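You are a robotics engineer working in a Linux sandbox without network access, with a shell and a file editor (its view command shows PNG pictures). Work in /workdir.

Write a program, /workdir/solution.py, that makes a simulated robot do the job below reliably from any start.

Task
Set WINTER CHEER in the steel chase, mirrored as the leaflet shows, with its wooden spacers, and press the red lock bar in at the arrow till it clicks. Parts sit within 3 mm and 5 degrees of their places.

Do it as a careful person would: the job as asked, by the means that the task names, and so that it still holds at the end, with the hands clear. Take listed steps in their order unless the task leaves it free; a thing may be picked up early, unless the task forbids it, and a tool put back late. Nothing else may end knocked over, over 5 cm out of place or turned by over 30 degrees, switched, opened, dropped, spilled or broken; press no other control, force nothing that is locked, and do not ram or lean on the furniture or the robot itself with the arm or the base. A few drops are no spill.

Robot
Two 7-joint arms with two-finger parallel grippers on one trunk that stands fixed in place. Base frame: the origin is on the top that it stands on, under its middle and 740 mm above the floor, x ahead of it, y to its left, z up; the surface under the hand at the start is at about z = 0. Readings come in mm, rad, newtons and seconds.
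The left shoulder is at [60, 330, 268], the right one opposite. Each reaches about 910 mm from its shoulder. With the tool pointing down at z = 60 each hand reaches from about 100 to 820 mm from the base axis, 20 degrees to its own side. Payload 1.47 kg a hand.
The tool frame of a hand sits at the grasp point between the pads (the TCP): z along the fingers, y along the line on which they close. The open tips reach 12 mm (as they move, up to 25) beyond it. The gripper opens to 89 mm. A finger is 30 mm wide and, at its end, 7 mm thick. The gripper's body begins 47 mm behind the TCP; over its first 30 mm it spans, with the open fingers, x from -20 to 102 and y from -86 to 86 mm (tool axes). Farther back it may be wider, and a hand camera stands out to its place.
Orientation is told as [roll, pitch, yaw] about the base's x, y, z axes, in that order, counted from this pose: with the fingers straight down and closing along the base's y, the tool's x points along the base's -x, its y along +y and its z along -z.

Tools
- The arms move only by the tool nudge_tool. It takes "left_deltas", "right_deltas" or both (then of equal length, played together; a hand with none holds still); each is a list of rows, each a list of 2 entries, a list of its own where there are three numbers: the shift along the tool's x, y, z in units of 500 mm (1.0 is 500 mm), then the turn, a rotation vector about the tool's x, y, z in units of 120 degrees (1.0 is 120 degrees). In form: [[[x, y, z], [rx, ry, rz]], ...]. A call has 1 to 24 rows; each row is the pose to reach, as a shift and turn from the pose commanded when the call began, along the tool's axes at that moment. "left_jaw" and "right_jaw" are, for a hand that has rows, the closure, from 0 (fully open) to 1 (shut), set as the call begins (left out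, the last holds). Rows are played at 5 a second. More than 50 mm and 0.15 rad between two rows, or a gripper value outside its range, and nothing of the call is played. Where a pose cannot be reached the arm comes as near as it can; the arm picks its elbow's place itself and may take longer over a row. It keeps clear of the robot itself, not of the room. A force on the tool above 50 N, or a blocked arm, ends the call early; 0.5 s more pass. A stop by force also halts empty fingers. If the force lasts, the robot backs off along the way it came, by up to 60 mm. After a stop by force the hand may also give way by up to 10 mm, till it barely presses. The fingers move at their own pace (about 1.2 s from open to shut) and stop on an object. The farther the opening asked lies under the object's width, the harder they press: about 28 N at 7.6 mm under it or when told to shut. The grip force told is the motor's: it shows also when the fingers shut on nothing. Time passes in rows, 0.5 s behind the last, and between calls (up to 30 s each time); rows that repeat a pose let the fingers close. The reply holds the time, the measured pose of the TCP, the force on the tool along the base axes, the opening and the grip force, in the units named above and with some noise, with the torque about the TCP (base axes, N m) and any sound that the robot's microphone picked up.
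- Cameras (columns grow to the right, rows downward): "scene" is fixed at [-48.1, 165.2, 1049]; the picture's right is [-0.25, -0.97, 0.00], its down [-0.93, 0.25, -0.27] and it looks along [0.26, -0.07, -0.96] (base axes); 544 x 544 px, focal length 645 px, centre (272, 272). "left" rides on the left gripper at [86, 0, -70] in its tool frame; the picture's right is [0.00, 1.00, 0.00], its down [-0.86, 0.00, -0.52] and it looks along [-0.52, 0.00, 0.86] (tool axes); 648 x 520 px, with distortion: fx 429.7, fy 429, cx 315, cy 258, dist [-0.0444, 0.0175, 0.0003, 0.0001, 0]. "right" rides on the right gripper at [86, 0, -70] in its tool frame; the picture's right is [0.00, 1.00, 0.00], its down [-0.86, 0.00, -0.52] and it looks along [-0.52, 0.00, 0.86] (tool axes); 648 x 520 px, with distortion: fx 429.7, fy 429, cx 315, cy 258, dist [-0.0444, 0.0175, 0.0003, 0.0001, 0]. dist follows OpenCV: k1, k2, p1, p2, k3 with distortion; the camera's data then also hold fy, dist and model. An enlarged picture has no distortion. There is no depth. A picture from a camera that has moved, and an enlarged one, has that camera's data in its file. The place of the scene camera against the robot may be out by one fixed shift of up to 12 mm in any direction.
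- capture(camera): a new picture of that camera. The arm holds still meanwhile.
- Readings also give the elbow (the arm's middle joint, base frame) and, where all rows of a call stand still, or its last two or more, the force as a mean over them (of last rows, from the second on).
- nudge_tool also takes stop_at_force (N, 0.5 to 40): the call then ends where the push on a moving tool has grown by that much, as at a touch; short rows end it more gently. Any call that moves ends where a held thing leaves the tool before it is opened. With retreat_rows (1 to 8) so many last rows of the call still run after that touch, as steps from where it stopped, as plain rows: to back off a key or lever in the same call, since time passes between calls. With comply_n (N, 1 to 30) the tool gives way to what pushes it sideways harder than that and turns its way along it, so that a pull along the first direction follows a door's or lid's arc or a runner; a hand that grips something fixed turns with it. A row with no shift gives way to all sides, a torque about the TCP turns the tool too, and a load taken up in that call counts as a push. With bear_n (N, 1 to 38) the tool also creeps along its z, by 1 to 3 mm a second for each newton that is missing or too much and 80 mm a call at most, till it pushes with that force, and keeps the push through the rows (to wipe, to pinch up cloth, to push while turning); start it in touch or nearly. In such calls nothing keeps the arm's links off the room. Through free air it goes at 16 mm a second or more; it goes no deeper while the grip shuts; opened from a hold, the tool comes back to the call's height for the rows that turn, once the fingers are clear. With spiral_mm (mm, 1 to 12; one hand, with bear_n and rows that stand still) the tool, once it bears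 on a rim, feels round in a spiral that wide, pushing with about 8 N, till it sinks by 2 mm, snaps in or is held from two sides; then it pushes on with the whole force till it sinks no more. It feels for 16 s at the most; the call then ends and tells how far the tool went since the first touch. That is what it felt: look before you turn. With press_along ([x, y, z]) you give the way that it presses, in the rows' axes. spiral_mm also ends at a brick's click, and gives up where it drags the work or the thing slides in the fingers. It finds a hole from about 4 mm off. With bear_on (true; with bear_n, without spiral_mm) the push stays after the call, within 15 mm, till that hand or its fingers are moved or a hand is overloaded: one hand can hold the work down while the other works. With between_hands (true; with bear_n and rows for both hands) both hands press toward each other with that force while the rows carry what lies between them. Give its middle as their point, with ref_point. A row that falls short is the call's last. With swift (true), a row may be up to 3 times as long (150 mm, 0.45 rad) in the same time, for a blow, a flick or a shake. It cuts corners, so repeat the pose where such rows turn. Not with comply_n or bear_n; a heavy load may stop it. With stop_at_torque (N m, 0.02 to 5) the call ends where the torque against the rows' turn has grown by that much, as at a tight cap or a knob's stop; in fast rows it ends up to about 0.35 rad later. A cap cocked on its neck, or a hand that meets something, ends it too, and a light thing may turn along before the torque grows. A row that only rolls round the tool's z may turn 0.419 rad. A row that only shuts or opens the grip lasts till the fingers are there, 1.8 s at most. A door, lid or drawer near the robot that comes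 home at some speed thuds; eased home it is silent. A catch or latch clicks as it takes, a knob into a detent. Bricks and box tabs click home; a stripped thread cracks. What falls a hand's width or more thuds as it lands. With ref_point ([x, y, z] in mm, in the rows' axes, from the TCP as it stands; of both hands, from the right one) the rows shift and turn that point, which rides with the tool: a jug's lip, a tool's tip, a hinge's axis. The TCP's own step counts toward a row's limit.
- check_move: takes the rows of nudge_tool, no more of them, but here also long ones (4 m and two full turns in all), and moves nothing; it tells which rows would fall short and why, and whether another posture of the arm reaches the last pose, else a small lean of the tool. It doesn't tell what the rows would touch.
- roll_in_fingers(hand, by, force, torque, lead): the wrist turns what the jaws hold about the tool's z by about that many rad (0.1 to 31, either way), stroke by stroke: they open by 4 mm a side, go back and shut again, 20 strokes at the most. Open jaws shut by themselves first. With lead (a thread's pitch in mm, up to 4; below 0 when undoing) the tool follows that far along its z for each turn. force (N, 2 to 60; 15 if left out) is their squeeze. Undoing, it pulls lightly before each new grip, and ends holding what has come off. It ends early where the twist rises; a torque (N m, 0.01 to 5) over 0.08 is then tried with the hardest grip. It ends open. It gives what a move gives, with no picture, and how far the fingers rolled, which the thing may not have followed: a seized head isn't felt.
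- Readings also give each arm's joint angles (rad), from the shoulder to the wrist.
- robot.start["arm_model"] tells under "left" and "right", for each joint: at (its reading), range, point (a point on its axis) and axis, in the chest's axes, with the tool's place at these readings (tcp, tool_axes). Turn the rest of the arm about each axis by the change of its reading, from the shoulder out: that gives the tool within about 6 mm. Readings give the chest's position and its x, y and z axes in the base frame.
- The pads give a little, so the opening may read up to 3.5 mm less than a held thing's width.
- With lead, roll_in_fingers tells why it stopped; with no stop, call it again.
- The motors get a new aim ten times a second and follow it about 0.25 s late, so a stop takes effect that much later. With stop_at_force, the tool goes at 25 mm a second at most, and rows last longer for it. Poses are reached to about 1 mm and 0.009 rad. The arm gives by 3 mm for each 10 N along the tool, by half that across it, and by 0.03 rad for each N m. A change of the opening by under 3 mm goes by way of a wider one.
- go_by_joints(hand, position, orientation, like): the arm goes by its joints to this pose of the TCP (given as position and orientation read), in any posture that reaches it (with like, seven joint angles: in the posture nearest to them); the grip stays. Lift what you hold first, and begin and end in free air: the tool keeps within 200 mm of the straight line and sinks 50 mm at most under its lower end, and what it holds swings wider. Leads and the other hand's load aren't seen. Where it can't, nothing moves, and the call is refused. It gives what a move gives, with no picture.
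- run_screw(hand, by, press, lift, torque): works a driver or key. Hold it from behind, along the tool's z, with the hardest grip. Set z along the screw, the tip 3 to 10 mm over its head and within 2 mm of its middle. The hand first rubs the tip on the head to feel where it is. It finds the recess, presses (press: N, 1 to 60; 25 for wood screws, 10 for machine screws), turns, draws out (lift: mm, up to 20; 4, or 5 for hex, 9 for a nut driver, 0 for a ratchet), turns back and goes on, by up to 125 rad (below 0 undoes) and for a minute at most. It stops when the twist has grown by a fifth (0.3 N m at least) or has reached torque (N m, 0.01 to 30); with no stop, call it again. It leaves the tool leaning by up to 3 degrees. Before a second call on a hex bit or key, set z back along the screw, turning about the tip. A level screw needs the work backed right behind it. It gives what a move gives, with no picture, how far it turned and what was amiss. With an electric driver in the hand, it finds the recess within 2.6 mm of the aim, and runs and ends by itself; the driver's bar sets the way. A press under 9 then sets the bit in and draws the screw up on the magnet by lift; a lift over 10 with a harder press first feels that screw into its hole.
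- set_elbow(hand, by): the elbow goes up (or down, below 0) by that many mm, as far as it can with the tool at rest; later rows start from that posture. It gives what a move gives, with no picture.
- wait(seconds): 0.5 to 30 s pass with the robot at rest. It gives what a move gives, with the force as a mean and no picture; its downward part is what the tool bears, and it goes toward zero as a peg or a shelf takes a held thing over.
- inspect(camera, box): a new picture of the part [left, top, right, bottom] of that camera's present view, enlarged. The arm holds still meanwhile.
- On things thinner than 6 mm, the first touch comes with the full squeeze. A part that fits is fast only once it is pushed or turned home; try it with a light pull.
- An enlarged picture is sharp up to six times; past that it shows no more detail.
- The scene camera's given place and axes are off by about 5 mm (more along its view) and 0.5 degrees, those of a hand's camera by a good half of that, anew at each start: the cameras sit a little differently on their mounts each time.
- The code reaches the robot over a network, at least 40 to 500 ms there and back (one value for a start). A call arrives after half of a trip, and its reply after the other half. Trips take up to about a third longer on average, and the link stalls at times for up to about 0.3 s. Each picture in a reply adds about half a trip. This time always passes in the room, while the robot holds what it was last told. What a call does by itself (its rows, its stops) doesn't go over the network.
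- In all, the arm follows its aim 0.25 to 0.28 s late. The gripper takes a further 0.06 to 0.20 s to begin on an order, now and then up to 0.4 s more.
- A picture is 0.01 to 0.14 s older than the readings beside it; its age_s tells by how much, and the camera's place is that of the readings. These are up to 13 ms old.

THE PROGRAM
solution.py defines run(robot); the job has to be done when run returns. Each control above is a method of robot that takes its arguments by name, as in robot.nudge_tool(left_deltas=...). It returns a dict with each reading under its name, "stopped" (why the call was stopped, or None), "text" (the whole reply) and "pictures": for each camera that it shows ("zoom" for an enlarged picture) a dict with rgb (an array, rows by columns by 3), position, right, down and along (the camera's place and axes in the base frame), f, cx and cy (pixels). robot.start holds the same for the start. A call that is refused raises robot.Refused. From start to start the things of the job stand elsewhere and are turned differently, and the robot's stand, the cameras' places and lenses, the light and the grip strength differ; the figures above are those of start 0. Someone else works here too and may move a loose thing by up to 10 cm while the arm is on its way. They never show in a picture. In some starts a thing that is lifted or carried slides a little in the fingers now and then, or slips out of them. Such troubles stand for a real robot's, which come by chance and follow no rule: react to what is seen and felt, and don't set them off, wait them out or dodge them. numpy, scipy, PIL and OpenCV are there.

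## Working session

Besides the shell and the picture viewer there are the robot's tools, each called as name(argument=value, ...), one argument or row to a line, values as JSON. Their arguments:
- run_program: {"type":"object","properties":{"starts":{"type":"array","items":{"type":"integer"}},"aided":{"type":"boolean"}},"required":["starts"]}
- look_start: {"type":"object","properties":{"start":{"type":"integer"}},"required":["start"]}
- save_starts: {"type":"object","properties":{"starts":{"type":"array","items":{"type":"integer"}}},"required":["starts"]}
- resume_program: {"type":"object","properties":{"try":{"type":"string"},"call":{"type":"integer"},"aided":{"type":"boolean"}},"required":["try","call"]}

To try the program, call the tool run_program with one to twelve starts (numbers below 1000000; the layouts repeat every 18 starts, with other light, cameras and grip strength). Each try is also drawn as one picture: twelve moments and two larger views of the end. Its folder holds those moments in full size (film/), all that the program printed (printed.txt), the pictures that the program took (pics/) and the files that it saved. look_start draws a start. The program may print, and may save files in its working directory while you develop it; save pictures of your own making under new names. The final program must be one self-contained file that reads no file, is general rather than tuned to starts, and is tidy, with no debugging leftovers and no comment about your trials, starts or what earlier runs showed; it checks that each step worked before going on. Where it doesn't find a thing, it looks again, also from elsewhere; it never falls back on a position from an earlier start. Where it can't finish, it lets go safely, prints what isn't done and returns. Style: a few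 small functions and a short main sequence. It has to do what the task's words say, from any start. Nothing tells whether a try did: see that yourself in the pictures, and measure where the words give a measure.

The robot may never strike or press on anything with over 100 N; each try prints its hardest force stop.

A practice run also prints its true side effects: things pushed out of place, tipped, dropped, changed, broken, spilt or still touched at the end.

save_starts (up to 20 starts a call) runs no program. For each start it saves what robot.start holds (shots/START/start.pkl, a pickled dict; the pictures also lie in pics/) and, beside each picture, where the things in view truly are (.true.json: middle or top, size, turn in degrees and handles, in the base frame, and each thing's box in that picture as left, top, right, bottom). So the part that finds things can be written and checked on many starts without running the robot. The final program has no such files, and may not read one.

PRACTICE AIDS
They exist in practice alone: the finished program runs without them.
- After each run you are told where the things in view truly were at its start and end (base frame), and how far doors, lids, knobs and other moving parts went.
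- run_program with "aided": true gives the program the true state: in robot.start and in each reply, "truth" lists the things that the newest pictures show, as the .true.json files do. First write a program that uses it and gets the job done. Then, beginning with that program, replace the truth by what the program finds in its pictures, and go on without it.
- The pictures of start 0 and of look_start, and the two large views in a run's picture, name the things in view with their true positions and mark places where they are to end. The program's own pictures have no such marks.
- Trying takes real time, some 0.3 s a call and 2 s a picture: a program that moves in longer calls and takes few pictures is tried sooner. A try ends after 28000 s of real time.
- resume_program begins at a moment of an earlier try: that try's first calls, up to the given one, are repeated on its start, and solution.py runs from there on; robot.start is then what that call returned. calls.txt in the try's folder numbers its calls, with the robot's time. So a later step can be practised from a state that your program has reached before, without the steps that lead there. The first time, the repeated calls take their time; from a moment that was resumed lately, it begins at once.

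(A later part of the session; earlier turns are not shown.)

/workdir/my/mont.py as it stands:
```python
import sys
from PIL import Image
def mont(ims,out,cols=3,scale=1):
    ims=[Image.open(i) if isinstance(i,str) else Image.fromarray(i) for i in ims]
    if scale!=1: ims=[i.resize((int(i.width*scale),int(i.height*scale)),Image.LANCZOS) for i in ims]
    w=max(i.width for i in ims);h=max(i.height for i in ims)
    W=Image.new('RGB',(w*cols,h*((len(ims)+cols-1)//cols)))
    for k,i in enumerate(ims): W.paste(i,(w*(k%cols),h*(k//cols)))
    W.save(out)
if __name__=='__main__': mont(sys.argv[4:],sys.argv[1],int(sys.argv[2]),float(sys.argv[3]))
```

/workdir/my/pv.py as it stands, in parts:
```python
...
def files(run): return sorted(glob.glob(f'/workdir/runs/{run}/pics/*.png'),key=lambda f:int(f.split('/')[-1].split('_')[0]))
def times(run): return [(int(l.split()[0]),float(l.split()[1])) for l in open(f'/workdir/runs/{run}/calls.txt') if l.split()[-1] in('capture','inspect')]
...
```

run_program(
  starts=[222,223,224,225,226,227,228,229,230,231,232,233],
)

```text
start 222: the program ran to its end; ended at 1184 s after 788 calls; force stops 0; side effects: none; picture: runs/052_start222/film.png
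truly, at the start (base frame, mm): steel chase middle [313.0, 11.0, 8.0], turned -83.0 degrees; letter w block middle [355.0, -148.0, 12.0], turned 163.0 degrees; letter i block middle [110.0, -17.0, 10.0], turned -11.0 degrees; letter t block middle [222.0, -169.0, 12.0], turned 134.0 degrees; letter e block middle [495.0, 362.0, 12.0], turned 67.0 degrees; letter r block middle [386.0, -234.0, 12.0], turned 138.0 degrees; spacing block middle [419.0, 107.0, 9.0], turned 177.0 degrees; letter c block middle [131.0, -164.0, 10.0], turned -103.0 degrees; letter h block middle [446.0, -33.0, 12.0], turned -6.0 degrees; letter e block middle [358.0, 181.0, 12.0], turned -32.0 degrees; letter e block middle [481.0, -116.0, 12.0], turned -124.0 degrees; letter r block middle [285.0, 213.0, 12.0], turned -2.0 degrees; spacing block middle [176.0, -238.0, 7.0], turned -57.0 degrees; spacing bar middle [485.0, 119.0, 8.0], turned 101.0 degrees; lock bar middle [465.0, 254.0, 10.0], turned -82.0 degrees; letter f block middle [428.0, -166.0, 12.0], turned -89.0 degrees
truly, at the end (base frame, mm): steel chase middle [313.0, 11.0, 8.0], turned -83.0 degrees; letter w block middle [351.0, -50.0, 20.0], turned -83.0 degrees; letter i block middle [348.0, -23.0, 20.0], turned 97.0 degrees; letter n block middle [345.0, -3.0, 20.0], turned -83.0 degrees; letter t block middle [342.0, 22.0, 20.0], turned -83.0 degrees; letter e block middle [284.0, 0.0, 20.0], turned -83.0 degrees; letter r block middle [278.0, 47.0, 20.0], turned -83.0 degrees; spacing block middle [293.0, -71.0, 17.0], turned 97.0 degrees; letter c block middle [291.0, -51.0, 20.0], turned -83.0 degrees; letter h block middle [286.0, -25.0, 20.0], turned -83.0 degrees; letter e block middle [339.0, 45.0, 20.0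], turned -83.0 degrees; letter e block middle [281.0, 22.0, 20.0], turned -83.0 degrees; letter r block middle [336.0, 69.0, 20.0], turned -83.0 degrees; spacing block middle [274.0, 67.0, 17.0], turned 97.0 degrees; spacing bar middle [314.0, 3.0, 16.0], turned -83.0 degrees; lock bar middle [302.0, 96.0, 18.0], turned -83.0 degrees

start 223: the program ran to its end; ended at 909 s after 624 calls; force stops 0; side effects: none; picture: runs/052_start223/film.png
truly, at the start (base frame, mm): steel chase middle [270.0, -60.0, 8.0], turned -89.0 degrees; letter w block middle [306.0, -301.0, 12.0], turned 132.0 degrees; letter i block middle [412.0, 153.0, 12.0], turned 51.0 degrees; letter n block middle [61.0, -169.0, 10.0], turned 63.0 degrees; letter t block middle [424.0, -169.0, 12.0], turned -90.0 degrees; letter e block middle [171.0, 266.0, 12.0], turned 112.0 degrees; letter r block middle [224.0, -363.0, 12.0], turned -163.0 degrees; spacing block middle [442.0, 2.0, 9.0], turned -70.0 degrees; letter c block middle [435.0, -50.0, 12.0], turned -175.0 degrees; letter h block middle [191.0, 83.0, 12.0], turned 0.0 degrees; letter e block middle [362.0, 83.0, 12.0], turned -8.0 degrees; letter e block middle [467.0, -356.0, 11.0], turned 127.0 degrees; letter r block middle [152.0, -173.0, 11.0], turned -110.0 degrees; spacing block middle [284.0, -236.0, 9.0], turned -66.0 degrees; spacing bar middle [386.0, -50.0, 8.0], turned -95.0 degrees; lock bar middle [341.0, 200.0, 10.0], turned -19.0 degrees
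truly, at the end (base frame, mm): steel chase middle [270.0, -60.0, 8.0], turned -89.0 degrees; letter w block middle [302.0, -125.0, 20.0], turned -89.0 degrees; letter i block middle [301.0, -98.0, 20.0], turned -89.0 degrees; letter n block middle [301.0, -77.0, 20.0], turned -89.0 degrees; letter t block middle [301.0, -52.0, 20.0], turned -89.0 degrees; letter e block middle [241.0, -44.0, 20.0], turned -89.0 degrees; letter r block middle [300.0, -4.0, 20.0], turned -89.0 degrees; spacing block middle [239.0, 1.0, 17.0], turned 91.0 degrees; letter c block middle [241.0, -118.0, 20.0], turned -89.0 degrees; letter h block middle [240.0, -92.0, 20.0], turned -89.0 degrees; letter e block middle [241.0, -67.0, 20.0], turned -89.0 degrees; letter e block middle [301.0, -29.0, 20.0], turned -89.0 degrees; letter r block middle [239.0, -20.0, 20.0], turned -89.0 degrees; spacing block middle [241.0, -139.0, 17.0], turned 91.0 degrees; spacing bar middle [271.0, -68.0, 16.0], turned 91.0 degrees; lock bar middle [269.0, 26.0, 18.0], turned -89.0 degrees

start 224: the program ran to its end; ended at 1115 s after 661 calls; force stops 0; side effects: none; picture: runs/052_start224/film.png
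truly, at the start (base frame, mm): steel chase middle [275.0, -9.0, 8.0], turned -89.0 degrees; letter w block middle [321.0, -326.0, 12.0], turned -42.0 degrees; letter i block middle [272.0, 212.0, 12.0], turned -174.0 degrees; letter n block middle [129.0, -9.0, 10.0], turned 52.0 degrees; letter t block middle [183.0, -162.0, 10.0], turned 124.0 degrees; letter e block middle [119.0, 64.0, 10.0], turned 177.0 degrees; letter r block middle [495.0, -356.0, 11.0], turned 165.0 degrees; spacing block middle [52.0, 106.0, 7.0], turned 142.0 degrees; letter c block middle [401.0, -260.0, 12.0], turned 111.0 degrees; letter h block middle [444.0, -114.0, 12.0], turned -177.0 degrees; letter e block middle [357.0, 286.0, 12.0], turned -122.0 degrees; letter e block middle [541.0, -298.0, 10.0], turned 84.0 degrees; letter r block middle [534.0, 282.0, 10.0], turned -58.0 degrees; spacing block middle [301.0, -155.0, 9.0], turned -26.0 degrees; spacing bar middle [458.0, 5.0, 8.0], turned 61.0 degrees; lock bar middle [327.0, 182.0, 10.0], turned -10.0 degrees
truly, at the end (base frame, mm): steel chase middle [275.0, -9.0, 8.0], turned -89.0 degrees; letter w block middle [307.0, -73.0, 20.0], turned -89.0 degrees; letter i block middle [307.0, -46.0, 20.0], turned 91.0 degrees; letter n block middle [306.0, -26.0, 20.0], turned -89.0 degrees; letter t block middle [306.0, -1.0, 20.0], turned -89.0 degrees; letter e block middle [245.0, 7.0, 20.0], turned -89.0 degrees; letter r block middle [245.0, 31.0, 20.0], turned -89.0 degrees; spacing block middle [244.0, 52.0, 17.0], turned -89.0 degrees; letter c block middle [246.0, -67.0, 20.0], turned -89.0 degrees; letter h block middle [245.0, -41.0, 20.0], turned -89.0 degrees; letter e block middle [246.0, -16.0, 20.0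], turned -89.0 degrees; letter e block middle [305.0, 23.0, 20.0], turned -89.0 degrees; letter r block middle [305.0, 47.0, 20.0], turned -89.0 degrees; spacing block middle [247.0, -88.0, 17.0], turned 91.0 degrees; spacing bar middle [276.0, -17.0, 16.0], turned -89.0 degrees; lock bar middle [273.0, 77.0, 18.0], turned -89.0 degrees

start 225: the program ran to its end; ended at 1075 s after 688 calls; force stops 0; side effects: none; picture: runs/052_start225/film.png
truly, at the start (base frame, mm): steel chase middle [321.0, -23.0, 8.0], turned -91.0 degrees; letter w block middle [429.0, -249.0, 12.0], turned 80.0 degrees; letter i block middle [488.0, 30.0, 12.0], turned 56.0 degrees; letter n block middle [194.0, -341.0, 10.0], turned -174.0 degrees; letter t block middle [169.0, -139.0, 10.0], turned 76.0 degrees; letter e block middle [323.0, 157.0, 12.0], turned -88.0 degrees; letter r block middle [264.0, -370.0, 10.0], turned 99.0 degrees; spacing block middle [179.0, 165.0, 7.0], turned 105.0 degrees; letter c block middle [527.0, -288.0, 10.0], turned 45.0 degrees; letter h block middle [434.0, 129.0, 12.0], turned -68.0 degrees; letter e block middle [533.0, 256.0, 10.0], turned -37.0 degrees; letter e block middle [310.0, -288.0, 12.0], turned -97.0 degrees; letter r block middle [405.0, 218.0, 12.0], turned -99.0 degrees; spacing block middle [251.0, -172.0, 9.0], turned 94.0 degrees; spacing bar middle [426.0, 4.0, 8.0], turned -94.0 degrees; lock bar middle [392.0, 304.0, 10.0], turned -100.0 degrees
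truly, at the end (base frame, mm): steel chase middle [321.0, -23.0, 8.0], turned -91.0 degrees; letter w block middle [350.0, -89.0, 20.0], turned -91.0 degrees; letter i block middle [351.0, -62.0, 20.0], turned 89.0 degrees; letter n block middle [351.0, -41.0, 20.0], turned -91.0 degrees; letter t block middle [352.0, -16.0, 20.0], turned -91.0 degrees; letter e block middle [352.0, 7.0, 20.0], turned -91.0 degrees; letter r block middle [291.0, 19.0, 20.0], turned -91.0 degrees; spacing block middle [292.0, 39.0, 17.0], turned -91.0 degrees; letter c block middle [290.0, -81.0, 20.0], turned -91.0 degrees; letter h block middle [291.0, -54.0, 20.0], turned -91.0 degrees; letter e block middle [292.0, -6.0, 20.0], turned -91.0 degrees; letter e block middle [291.0, -29.0, 20.0], turned -91.0 degrees; letter r block middle [353.0, 32.0, 20.0], turned -91.0 degrees; spacing block middle [289.0, -101.0, 17.0], turned -91.0 degrees; spacing bar middle [321.0, -31.0, 16.0], turned 89.0 degrees; lock bar middle [323.0, 62.0, 18.0], turned -91.0 degrees

start 226: the program ran to its end; ended at 1215 s after 790 calls; force stops 0; side effects: none; picture: runs/052_start226/film.png
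truly, at the start (base frame, mm): steel chase middle [216.0, 30.0, 8.0], turned -91.0 degrees; letter w block middle [51.0, -118.0, 10.0], turned 179.0 degrees; letter i block middle [241.0, 267.0, 12.0], turned 128.0 degrees; letter n block middle [257.0, -136.0, 12.0], turned 122.0 degrees; letter t block middle [382.0, 41.0, 12.0], turned 95.0 degrees; letter r block middle [222.0, -318.0, 10.0], turned 49.0 degrees; spacing block middle [353.0, 216.0, 9.0], turned 168.0 degrees; letter c block middle [202.0, 190.0, 12.0], turned 116.0 degrees; letter h block middle [440.0, 287.0, 10.0], turned -60.0 degrees; letter e block middle [14.0, 199.0, 10.0], turned 151.0 degrees; letter e block middle [106.0, -218.0, 11.0], turned -170.0 degrees; letter r block middle [100.0, 30.0, 11.0], turned -29.0 degrees; spacing block middle [333.0, -194.0, 9.0], turned -94.0 degrees; spacing bar middle [324.0, 94.0, 8.0], turned -93.0 degrees; lock bar middle [246.0, 368.0, 10.0], turned -95.0 degrees; leaflet middle [531.0, 14.0, 131.0], turned -90.0 degrees
truly, at the end (base frame, mm): steel chase middle [216.0, 30.0, 8.0], turned -91.0 degrees; letter w block middle [246.0, -36.0, 20.0], turned -91.0 degrees; letter i block middle [246.0, -9.0, 20.0], turned -91.0 degrees; letter n block middle [246.0, 11.0, 20.0], turned -91.0 degrees; letter t block middle [247.0, 36.0, 20.0], turned -91.0 degrees; letter e block middle [186.0, 46.0, 20.0], turned -91.0 degrees; letter r block middle [247.0, 84.0, 20.0], turned -91.0 degrees; spacing block middle [187.0, 92.0, 17.0], turned -91.0 degrees; letter c block middle [185.0, -28.0, 20.0], turned -91.0 degrees; letter h block middle [186.0, -2.0, 20.0], turned -91.0 degrees; letter e block middle [186.0, 23.0, 20.0], turned -91.0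 degrees; letter e block middle [247.0, 60.0, 20.0], turned -91.0 degrees; letter r block middle [187.0, 70.0, 20.0], turned -91.0 degrees; spacing block middle [184.0, -48.0, 17.0], turned 89.0 degrees; spacing bar middle [216.0, 21.0, 16.0], turned 89.0 degrees; lock bar middle [217.0, 115.0, 18.0], turned -91.0 degrees

start 227: the program ran to its end; ended at 1006 s after 635 calls; force stops 0; side effects: none; picture: runs/052_start227/film.png
truly, at the start (base frame, mm): steel chase middle [351.0, 4.0, 8.0], turned -89.0 degrees; letter w block middle [97.0, -93.0, 10.0], turned 5.0 degrees; letter i block middle [281.0, 161.0, 12.0], turned 77.0 degrees; letter n block middle [375.0, -444.0, 10.0], turned -92.0 degrees; letter t block middle [197.0, -294.0, 10.0], turned -27.0 degrees; letter e block middle [421.0, 307.0, 12.0], turned 24.0 degrees; letter r block middle [427.0, -218.0, 12.0], turned -164.0 degrees; spacing block middle [136.0, 88.0, 7.0], turned -27.0 degrees; letter c block middle [284.0, -315.0, 12.0], turned -147.0 degrees; letter h block middle [467.0, -87.0, 12.0], turned 38.0 degrees; letter e block middle [347.0, 169.0, 12.0], turned 150.0 degrees; letter e block middle [364.0, -343.0, 11.0], turned -126.0 degrees; letter r block middle [127.0, -6.0, 10.0], turned -75.0 degrees; spacing block middle [152.0, -207.0, 7.0], turned 113.0 degrees; spacing bar middle [443.0, 197.0, 8.0], turned -56.0 degrees; lock bar middle [336.0, 262.0, 10.0], turned 15.0 degrees
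truly, at the end (base frame, mm): steel chase middle [351.0, 3.0, 8.0], turned -89.0 degrees; letter w block middle [383.0, -61.0, 20.0], turned -89.0 degrees; letter i block middle [383.0, -34.0, 20.0], turned 91.0 degrees; letter n block middle [382.0, -14.0, 20.0], turned -89.0 degrees; letter t block middle [382.0, 11.0, 20.0], turned -89.0 degrees; letter e block middle [381.0, 34.0, 20.0], turned -89.0 degrees; letter r block middle [381.0, 59.0, 20.0], turned -89.0 degrees; spacing block middle [322.0, -75.0, 17.0], turned 91.0 degrees; letter c block middle [322.0, -55.0, 20.0], turned -89.0 degrees; letter h block middle [322.0, -29.0, 20.0], turned -89.0 degrees; letter e block middle [321.0, 19.0, 20.0], turned -89.0 degrees; letter e block middle [322.0, -4.0, 20.0], turned -89.0 degrees; letter r block middle [320.0, 44.0, 20.0], turned -89.0 degrees; spacing block middle [321.0, 65.0, 17.0], turned -89.0 degrees; spacing bar middle [352.0, -5.0, 16.0], turned 91.0 degrees; lock bar middle [349.0, 89.0, 18.0], turned -89.0 degrees

start 228: the program ran to its end; ended at 1375 s after 734 calls; force stops 0; side effects: none; picture: runs/052_start228/film.png
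truly, at the start (base frame, mm): steel chase middle [303.0, -84.0, 8.0], turned -92.0 degrees; letter w block middle [334.0, -337.0, 12.0], turned -99.0 degrees; letter i block middle [370.0, 159.0, 12.0], turned -37.0 degrees; letter n block middle [84.0, -89.0, 10.0], turned 42.0 degrees; letter t block middle [340.0, -259.0, 12.0], turned 40.0 degrees; letter e block middle [191.0, -215.0, 10.0], turned 37.0 degrees; letter r block middle [528.0, -443.0, 10.0], turned -122.0 degrees; spacing block middle [417.0, -33.0, 9.0], turned -59.0 degrees; letter c block middle [508.0, -374.0, 11.0], turned 70.0 degrees; letter h block middle [484.0, 46.0, 12.0], turned 50.0 degrees; letter e block middle [433.0, 120.0, 12.0], turned 17.0 degrees; letter r block middle [93.0, 74.0, 10.0], turned 67.0 degrees; spacing block middle [184.0, -284.0, 7.0], turned 97.0 degrees; spacing bar middle [489.0, -178.0, 8.0], turned -82.0 degrees; lock bar middle [387.0, 57.0, 10.0], turned 94.0 degrees; letter f block middle [428.0, -266.0, 12.0], turned -89.0 degrees
truly, at the end (base frame, mm): steel chase middle [303.0, -84.0, 8.0], turned -92.0 degrees; letter w block middle [332.0, -151.0, 20.0], turned -92.0 degrees; letter i block middle [333.0, -124.0, 20.0], turned -92.0 degrees; letter n block middle [333.0, -104.0, 20.0], turned -92.0 degrees; letter t block middle [334.0, -78.0, 20.0], turned -92.0 degrees; letter e block middle [274.0, -67.0, 20.0], turned -92.0 degrees; letter r block middle [336.0, -30.0, 20.0], turned -92.0 degrees; spacing block middle [270.0, -161.0, 17.0], turned 88.0 degrees; letter c block middle [272.0, -141.0, 20.0], turned -92.0 degrees; letter h block middle [272.0, -114.0, 20.0], turned -92.0 degrees; letter e block middle [335.0, -55.0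, 20.0], turned -92.0 degrees; letter e block middle [273.0, -89.0, 20.0], turned -92.0 degrees; letter r block middle [275.0, -42.0, 20.0], turned -92.0 degrees; spacing block middle [276.0, -22.0, 17.0], turned -92.0 degrees; spacing bar middle [304.0, -93.0, 16.0], turned 88.0 degrees; lock bar middle [307.0, 1.0, 18.0], turned -92.0 degrees

start 229: the program ran to its end; ended at 940 s after 634 calls; force stops 0; side effects: none; picture: runs/052_start229/film.png
truly, at the start (base frame, mm): steel chase middle [221.0, -82.0, 7.0], turned -8.0 degrees; letter w block middle [390.0, -253.0, 12.0], turned 164.0 degrees; letter i block middle [369.0, -135.0, 12.0], turned 9.0 degrees; letter n block middle [334.0, 78.0, 12.0], turned -176.0 degrees; letter t block middle [486.0, -38.0, 12.0], turned 156.0 degrees; letter e block middle [380.0, 15.0, 12.0], turned -4.0 degrees; letter r block middle [390.0, -439.0, 10.0], turned 166.0 degrees; spacing block middle [214.0, 204.0, 9.0], turned 72.0 degrees; letter c block middle [313.0, -369.0, 10.0], turned -91.0 degrees; letter h block middle [352.0, 223.0, 12.0], turned 58.0 degrees; letter e block middle [452.0, 207.0, 12.0], turned 117.0 degrees; letter e block middle [294.0, -317.0, 12.0], turned -80.0 degrees; letter r block middle [472.0, 125.0, 12.0], turned -154.0 degrees; spacing block middle [227.0, -292.0, 9.0], turned -71.0 degrees; spacing bar middle [429.0, -10.0, 8.0], turned -90.0 degrees; lock bar middle [375.0, 288.0, 10.0], turned -84.0 degrees
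truly, at the end (base frame, mm): steel chase middle [221.0, -82.0, 7.0], turned -8.0 degrees; letter w block middle [290.0, -61.0, 20.0], turned -8.0 degrees; letter i block middle [263.0, -57.0, 19.0], turned -8.0 degrees; letter n block middle [243.0, -54.0, 19.0], turned -8.0 degrees; letter t block middle [218.0, -51.0, 19.0], turned -8.0 degrees; letter e block middle [195.0, -48.0, 18.0], turned -8.0 degrees; letter r block middle [176.0, -107.0, 18.0], turned -7.0 degrees; spacing block middle [295.0, -123.0, 17.0], turned -8.0 degrees; letter c block middle [274.0, -120.0, 19.0], turned -7.0 degrees; letter h block middle [248.0, -116.0, 19.0], turned -7.0 degrees; letter e block middle [224.0, -114.0, 19.0], turned -7.0 degrees; letter e block middle [201.0, -110.0, 19.0], turned -8.0 degrees; letter r block middle [170.0, -45.0, 18.0], turned -8.0 degrees; spacing block middle [156.0, -105.0, 15.0], turned 173.0 degrees; spacing bar middle [229.0, -83.0, 15.0], turned 172.0 degrees; lock bar middle [136.0, -71.0, 16.0], turned -7.0 degrees

start 230: the program ran to its end; ended at 1257 s after 786 calls; force stops 0; side effects: none; picture: runs/052_start230/film.png
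truly, at the start (base frame, mm): steel chase middle [223.0, -163.0, 7.0], turned -1.0 degrees; letter i block middle [297.0, -43.0, 12.0], turned 36.0 degrees; letter n block middle [224.0, -25.0, 12.0], turned -153.0 degrees; letter t block middle [372.0, -433.0, 12.0], turned 138.0 degrees; letter e block middle [429.0, 50.0, 12.0], turned -49.0 degrees; letter r block middle [231.0, -454.0, 12.0], turned 49.0 degrees; spacing block middle [365.0, -257.0, 9.0], turned -60.0 degrees; letter c block middle [454.0, -438.0, 11.0], turned 102.0 degrees; letter h block middle [101.0, -56.0, 10.0], turned -103.0 degrees; letter e block middle [183.0, 56.0, 12.0], turned 79.0 degrees; letter e block middle [427.0, -266.0, 12.0], turned -41.0 degrees; letter r block middle [111.0, 29.0, 10.0], turned 12.0 degrees; spacing block middle [42.0, -462.0, 7.0], turned 65.0 degrees; spacing bar middle [377.0, -95.0, 8.0], turned 102.0 degrees; lock bar middle [382.0, 124.0, 10.0], turned -88.0 degrees; letter f block middle [378.0, -317.0, 12.0], turned -89.0 degrees
truly, at the end (base frame, mm): steel chase middle [223.0, -163.0, 7.0], turned -1.0 degrees; letter w block middle [289.0, -134.0, 20.0], turned -1.0 degrees; letter i block middle [262.0, -133.0, 19.0], turned 179.0 degrees; letter n block middle [241.0, -133.0, 19.0], turned -1.0 degrees; letter t block middle [216.0, -133.0, 19.0], turned -1.0 degrees; letter e block middle [207.0, -193.0, 19.0], turned -1.0 degrees; letter r block middle [182.0, -193.0, 18.0], turned -1.0 degrees; spacing block middle [301.0, -195.0, 17.0], turned 179.0 degrees; letter c block middle [280.0, -194.0, 19.0], turned -1.0 degrees; letter h block middle [254.0, -194.0, 19.0], turned -1.0 degrees; letter e block middle [229.0, -194.0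, 19.0], turned -1.0 degrees; letter e block middle [192.0, -132.0, 18.0], turned -1.0 degrees; letter r block middle [168.0, -132.0, 18.0], turned -1.0 degrees; spacing block middle [161.0, -192.0, 15.0], turned -1.0 degrees; spacing bar middle [231.0, -163.0, 15.0], turned -1.0 degrees; lock bar middle [137.0, -161.0, 16.0], turned -1.0 degrees

start 231: the program ran to its end; ended at 1154 s after 701 calls; force stops 0; side effects: none; picture: runs/052_start231/film.png
truly, at the start (base frame, mm): steel chase middle [210.0, -71.0, 7.0], turned 147.0 degrees; letter w block middle [485.0, -265.0, 12.0], turned 145.0 degrees; letter i block middle [517.0, 267.0, 10.0], turned -46.0 degrees; letter n block middle [411.0, 120.0, 12.0], turned 104.0 degrees; letter t block middle [487.0, 142.0, 12.0], turned 11.0 degrees; letter e block middle [396.0, 192.0, 12.0], turned -64.0 degrees; letter r block middle [247.0, -292.0, 12.0], turned 112.0 degrees; spacing block middle [466.0, 318.0, 9.0], turned -82.0 degrees; letter c block middle [232.0, 92.0, 12.0], turned 176.0 degrees; letter h block middle [482.0, -18.0, 12.0], turned -59.0 degrees; letter e block middle [358.0, 124.0, 12.0], turned -7.0 degrees; letter e block middle [211.0, -223.0, 11.0], turned 143.0 degrees; spacing block middle [339.0, -292.0, 9.0], turned -16.0 degrees; spacing bar middle [387.0, -56.0, 8.0], turned -114.0 degrees; lock bar middle [389.0, 276.0, 10.0], turned -90.0 degrees; letter f block middle [428.0, -166.0, 12.0], turned -89.0 degrees
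truly, at the end (base frame, mm): steel chase middle [210.0, -71.0, 7.0], turned 147.0 degrees; letter w block middle [139.0, -61.0, 18.0], turned 147.0 degrees; letter i block middle [162.0, -76.0, 18.0], turned 147.0 degrees; letter n block middle [178.0, -87.0, 19.0], turned 147.0 degrees; letter t block middle [200.0, -100.0, 19.0], turned 147.0 degrees; letter e block middle [219.0, -113.0, 19.0], turned 147.0 degrees; letter r block middle [261.0, -67.0, 19.0], turned 147.0 degrees; spacing block middle [161.0, -2.0, 15.0], turned -33.0 degrees; letter c block middle [178.0, -14.0, 18.0], turned 147.0 degrees; letter h block middle [200.0, -29.0, 18.0], turned 147.0 degrees; letter e block middle [221.0, -42.0, 19.0], turned 147.0 degrees; letter e block middle [240.0, -54.0, 19.0], turned 147.0 degrees; letter r block middle [240.0, -126.0, 19.0], turned 147.0 degrees; spacing block middle [278.0, -79.0, 17.0], turned -33.0 degrees; spacing bar middle [203.0, -67.0, 15.0], turned -33.0 degrees; lock bar middle [282.0, -118.0, 18.0], turned 147.0 degrees

start 232: the program ran to its end; ended at 1065 s after 650 calls; force stops 0; side effects: none; picture: runs/052_start232/film.png
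truly, at the start (base frame, mm): steel chase middle [278.0, -55.0, 7.0], turned 1.0 degrees; letter w block middle [423.0, -256.0, 12.0], turned -149.0 degrees; letter i block middle [202.0, 163.0, 11.0], turned 101.0 degrees; letter n block middle [261.0, -161.0, 12.0], turned -107.0 degrees; letter t block middle [177.0, -256.0, 10.0], turned 155.0 degrees; letter e block middle [370.0, 311.0, 12.0], turned -100.0 degrees; letter r block middle [513.0, -357.0, 10.0], turned 44.0 degrees; spacing block middle [536.0, 193.0, 7.0], turned -5.0 degrees; letter c block middle [220.0, -358.0, 11.0], turned 132.0 degrees; letter h block middle [420.0, 194.0, 12.0], turned -95.0 degrees; letter e block middle [367.0, 141.0, 12.0], turned 48.0 degrees; letter e block middle [429.0, -385.0, 10.0], turned -4.0 degrees; letter r block middle [265.0, 58.0, 12.0], turned 164.0 degrees; spacing block middle [175.0, -191.0, 7.0], turned 67.0 degrees; spacing bar middle [419.0, -3.0, 8.0], turned -91.0 degrees; lock bar middle [369.0, 263.0, 10.0], turned -88.0 degrees
truly, at the end (base frame, mm): steel chase middle [278.0, -55.0, 7.0], turned 1.0 degrees; letter w block middle [343.0, -24.0, 20.0], turned 1.0 degrees; letter i block middle [316.0, -24.0, 19.0], turned 1.0 degrees; letter n block middle [296.0, -24.0, 19.0], turned 1.0 degrees; letter t block middle [271.0, -25.0, 19.0], turned 1.0 degrees; letter e block middle [263.0, -86.0, 19.0], turned 1.0 degrees; letter r block middle [238.0, -86.0, 18.0], turned 1.0 degrees; spacing block middle [218.0, -86.0, 15.0], turned -180.0 degrees; letter c block middle [337.0, -85.0, 19.0], turned 1.0 degrees; letter h block middle [311.0, -85.0, 19.0], turned 1.0 degrees; letter e block middle [286.0, -85.0, 19.0], turned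 1.0 degrees; letter e block middle [248.0, -25.0, 18.0], turned 1.0 degrees; letter r block middle [223.0, -25.0, 18.0], turned 1.0 degrees; spacing block middle [357.0, -85.0, 17.0], turned 1.0 degrees; spacing bar middle [287.0, -55.0, 15.0], turned -179.0 degrees; lock bar middle [193.0, -56.0, 16.0], turned 1.0 degrees

start 233: the program ran to its end; ended at 991 s after 659 calls; force stops 0; side effects: none; picture: runs/052_start233/film.png
truly, at the start (base frame, mm): steel chase middle [250.0, -5.0, 8.0], turned -79.0 degrees; letter w block middle [87.0, -204.0, 10.0], turned 10.0 degrees; letter i block middle [422.0, 81.0, 12.0], turned 57.0 degrees; letter n block middle [290.0, -300.0, 11.0], turned 66.0 degrees; letter t block middle [429.0, -240.0, 12.0], turned -176.0 degrees; letter e block middle [340.0, 250.0, 12.0], turned 96.0 degrees; letter r block middle [372.0, -173.0, 12.0], turned 62.0 degrees; spacing block middle [405.0, 272.0, 9.0], turned -123.0 degrees; letter c block middle [148.0, 175.0, 10.0], turned 19.0 degrees; letter h block middle [273.0, 153.0, 12.0], turned 139.0 degrees; letter e block middle [115.0, 244.0, 10.0], turned -50.0 degrees; letter e block middle [88.0, -133.0, 10.0], turned -179.0 degrees; letter r block middle [62.0, 119.0, 10.0], turned -120.0 degrees; spacing block middle [304.0, -150.0, 9.0], turned 64.0 degrees; spacing bar middle [369.0, 59.0, 8.0], turned 87.0 degrees; lock bar middle [402.0, 348.0, 10.0], turned -101.0 degrees
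truly, at the end (base frame, mm): steel chase middle [250.0, -5.0, 8.0], turned -79.0 degrees; letter w block middle [292.0, -64.0, 20.0], turned -79.0 degrees; letter i block middle [287.0, -37.0, 20.0], turned 101.0 degrees; letter n block middle [283.0, -17.0, 20.0], turned -79.0 degrees; letter t block middle [279.0, 7.0, 20.0], turned -79.0 degrees; letter e block middle [275.0, 30.0, 20.0], turned -79.0 degrees; letter r block middle [213.0, 29.0, 20.0], turned -80.0 degrees; spacing block middle [235.0, -88.0, 17.0], turned 101.0 degrees; letter c block middle [230.0, -68.0, 20.0], turned -79.0 degrees; letter h block middle [226.0, -42.0, 20.0], turned -79.0 degrees; letter e block middle [218.0, 5.0, 20.0], turned -79.0 degrees; letter e block middle [221.0, -18.0, 20.0], turned -79.0 degrees; letter r block middle [270.0, 55.0, 20.0], turned -79.0 degrees; spacing block middle [210.0, 50.0, 17.0], turned -79.0 degrees; spacing bar middle [252.0, -13.0, 16.0], turned -79.0 degrees; lock bar middle [234.0, 79.0, 18.0], turned -80.0 degrees
```

```bash
cd /workdir; for s in $(seq 222 233); do echo "$s printed: [$(cat runs/052_start$s/printed.txt)] last: $(tail -1 runs/052_start$s/calls.txt)"; done; ls runs/052_start222; cat my/pm.py my/pv.py; python3 - <<'EOF'
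import cv2,glob,numpy as np
ims=[]
for s in range(222,234):
    f=sorted(glob.glob(f'/workdir/runs/052_start{s}/pics/*.png'),key=lambda p:int(p.split('/')[-1].split('_')[0]))[-1]
    im=cv2.resize(cv2.imread(f),None,fx=.6,fy=.6,interpolation=cv2.INTER_AREA); cv2.putText(im,str(s),(4,22),0,.7,(0,255,0),2); ims.append(im)
cv2.imwrite('/workdir/my/b2.png',np.vstack([np.hstack(ims[i:i+4]) for i in (0,4,8)]))
EOF
```

```text
222 printed: [] last: 787 1184.3 s go_by_joints
223 printed: [] last: 624 908.8 s go_by_joints
224 printed: [] last: 660 1114.5 s go_by_joints
225 printed: [] last: 688 1075.4 s go_by_joints
226 printed: [] last: 789 1214.7 s go_by_joints
227 printed: [] last: 635 1006.3 s go_by_joints
228 printed: [] last: 734 1375.0 s go_by_joints
229 printed: [] last: 634 939.6 s go_by_joints
230 printed: [] last: 786 1256.8 s go_by_joints
231 printed: [] last: 700 1153.7 s go_by_joints
232 printed: [] last: 650 1065.4 s go_by_joints
233 printed: [] last: 659 990.7 s go_by_joints
calls.txt
film
film.png
pics
printed.txt
solution.py
from pv import *
from mont import mont
run=sys.argv[1]; F=files(run); T=times(run); F=F[len(F)-len(T):]
idx=eval(sys.argv[2]); ims=[]
for i in idx:
    im=np.array(Image.open(F[i]).convert('RGB')); cv2.putText(im,f'{i} {T[i][1]:.0f}',(10,40),0,1.3,(0,255,0),3); ims.append(im)
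mont(ims,'a.png',int(sys.argv[3]),float(sys.argv[4]))
# views from the pics folder of a clean run
import glob,json,types,sys,numpy as np
from PIL import Image
sys.path.insert(0,'/workdir')
import solution as S
from solution import *
def files(run): return sorted(glob.glob(f'/workdir/runs/{run}/pics/*.png'),key=lambda f:int(f.split('/')[-1].split('_')[0]))
def times(run): return [(int(l.split()[0]),float(l.split()[1])) for l in open(f'/workdir/runs/{run}/calls.txt') if l.split()[-1] in('capture','inspect')]
def view(f,opening=89,fix=np.zeros(7)):
    d=json.load(open(f[:-4]+'.json')); d['rgb']=np.array(Image.open(f).convert('RGB'))
    cam=np.eye(4); cam[:3,:3]=Rotation.from_matrix(np.transpose([d[k] for k in('right','down','along')])).as_matrix(); cam[:3,3]=d['position']
    far=np.full((len(RADII),3),5000.)
    return View(d,types.SimpleNamespace(side='x',camera_fix=fix,tool=cam@inv(CAMERA),opening=opening,spheres=lambda:far,other=types.SimpleNamespace(spheres=lambda:far)))
```

View /workdir/my/b2.png

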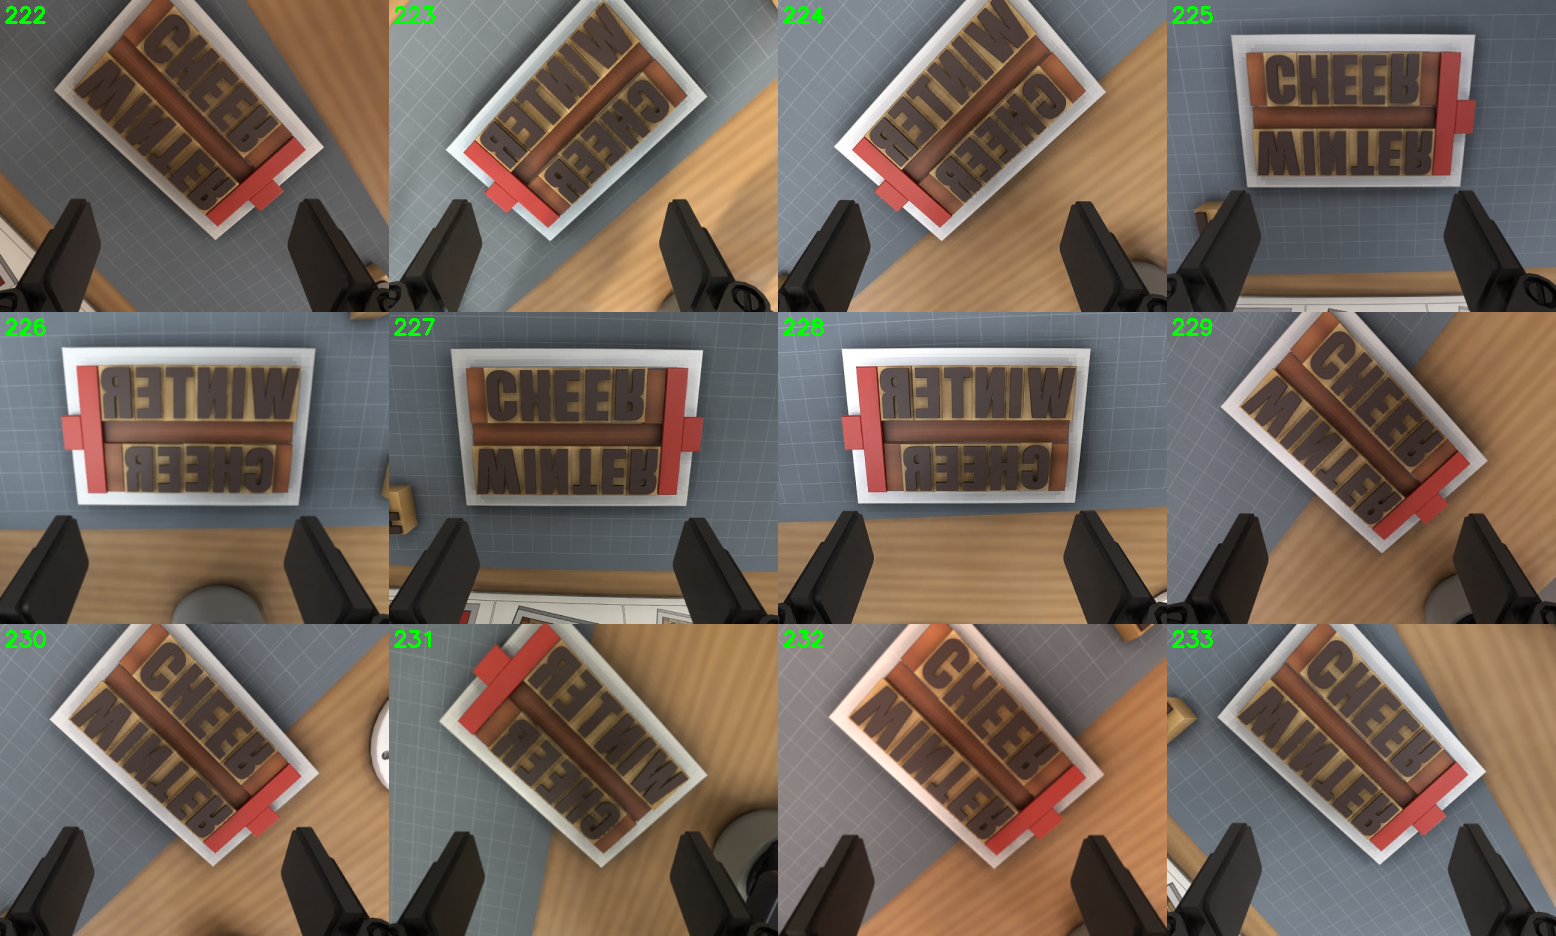

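View /workdir/runs/052_start222/film.png

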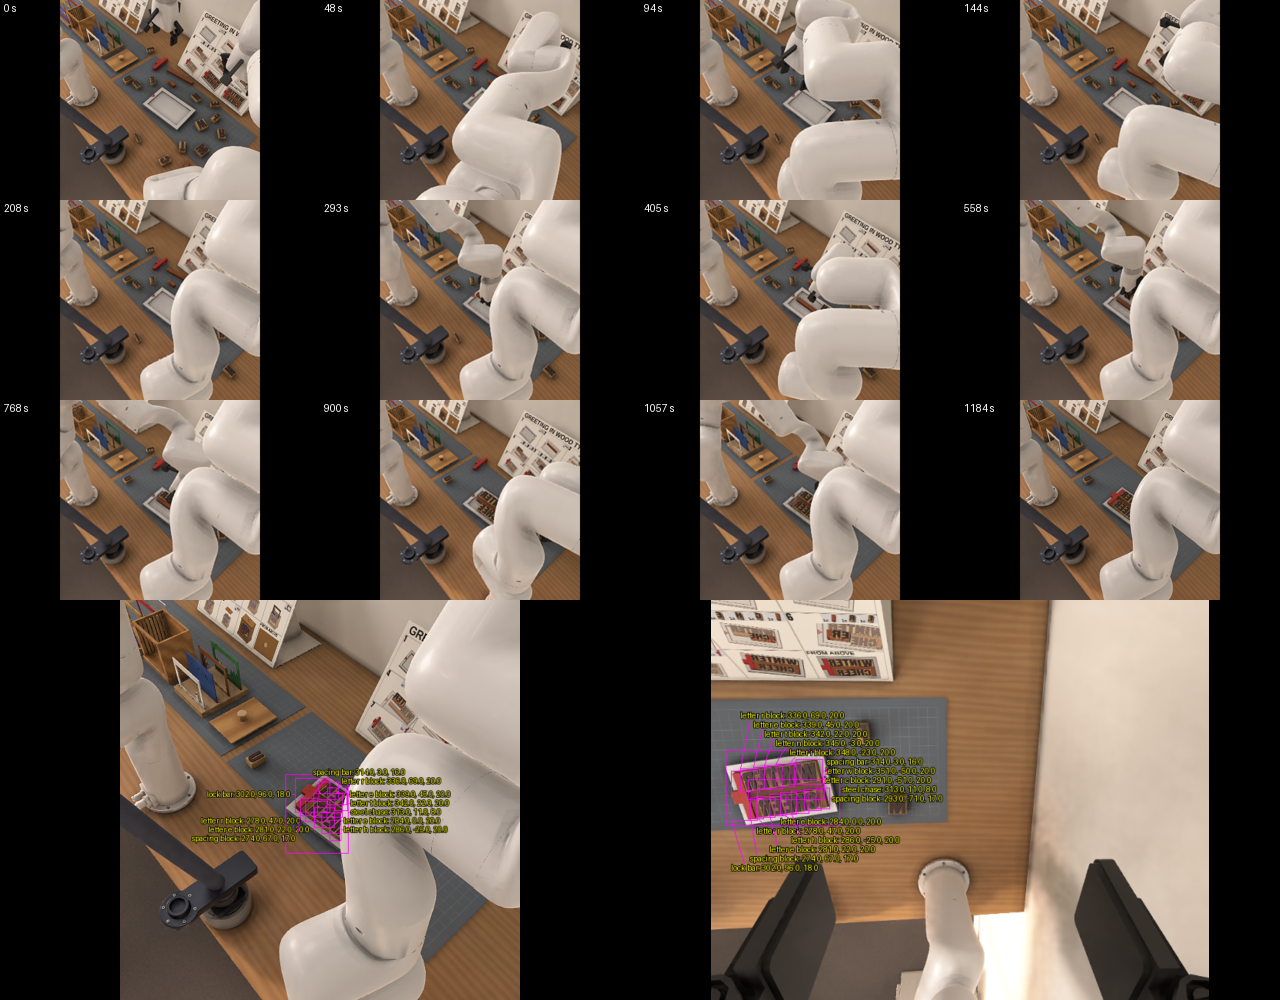

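```bash
cd /workdir/my; cat > slips.py <<'EOF'
import re,sys,cv2,numpy as np
from pv import files,times
rows=[]
run=sys.argv[1]; starts=eval(sys.argv[2])
for s in starts:
    r=f'{run}_start{s}'; F=files(r); T=times(r); F=F[len(F)-len(T):]
    L=[l.split() for l in open(f'/workdir/runs/{r}/calls.txt')]
    L=[l for l in L if l[0].isdigit()]
    seq=''.join(l[3][0] for l in L); pic={n:i for i,(n,_) in enumerate(T)}
    row=[]
    for m in re.finditer(r'cncnnnnc(n?g+c)?',seq):
        i=pic[int(L[m.end()-1][0])]
        im=cv2.resize(cv2.imread(F[i])[190:470,185:445],(72,78),interpolation=cv2.INTER_AREA)
        cv2.putText(im,str(i)+('' if m.group(1) else '!'),(1,10),0,.4,(0,255,0),1); row.append(im)
    lab=np.zeros((78,40,3),np.uint8); cv2.putText(lab,str(s),(1,40),0,.55,(0,255,255),1)
    rows.append([lab]+row); print(s,len(row),end='; ')
n=max(map(len,rows))
cv2.imwrite(sys.argv[3],np.vstack([np.hstack(r+[np.zeros((78,72,3),np.uint8)]*(n-len(r))) for r in rows]))
EOF
python3 slips.py 052 "range(222,234)" b3.png
```

```text
222 19; 223 15; 224 17; 225 16; 226 20; 227 16; 228 17; 229 16; 230 19; 231 15; 232 17; 233 17; 
```

View /workdir/my/b3.png

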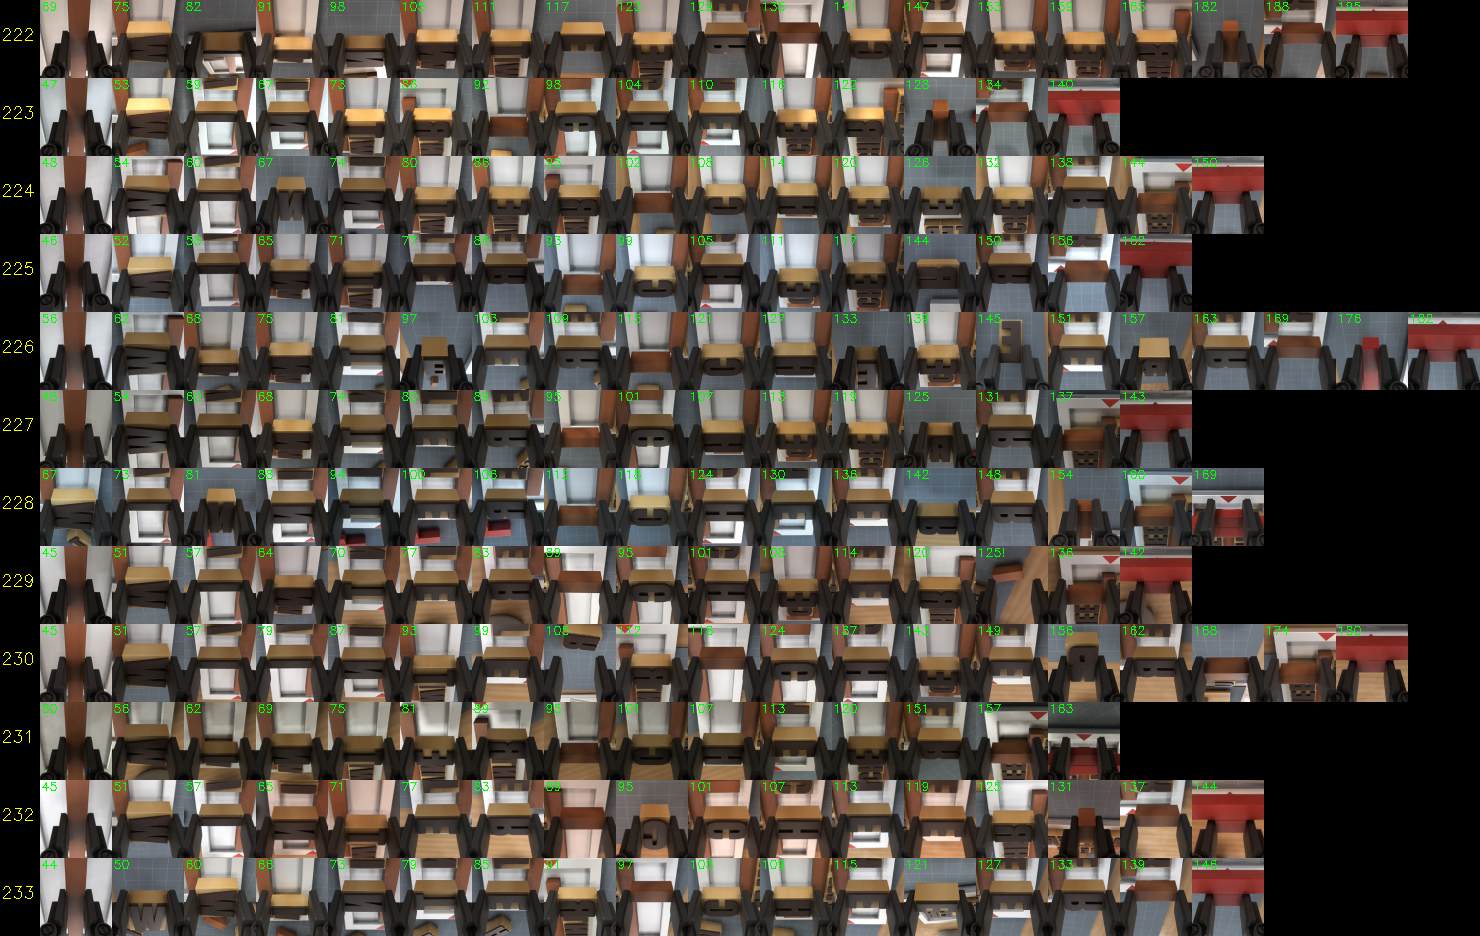

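```bash
cd /workdir/my; python3 - <<'EOF'
from pv import *
from mont import mont
ims=[]
for s,idx in ((229,[124,125,126]),(230,[57,58,59,60,77,104,105,106,125,126,127]),(228,[58,60,61,62]),(225,[119,120]),(231,[122,123]),(222,[167,168]),(226,[83,84]),(233,[51,52,53]),(227,[82])):
    r=f'052_start{s}'; F=files(r); T=times(r); F=F[len(F)-len(T):]
    for i in idx:
        im=np.array(Image.open(F[i]).convert('RGB')); cv2.putText(im,f'{s}: {i} {T[i][1]:.0f}',(10,44),0,1.5,(0,255,0),3); ims.append(im)
mont(ims,'b4.png',6,0.42)
EOF
```

```text
(no output)
```

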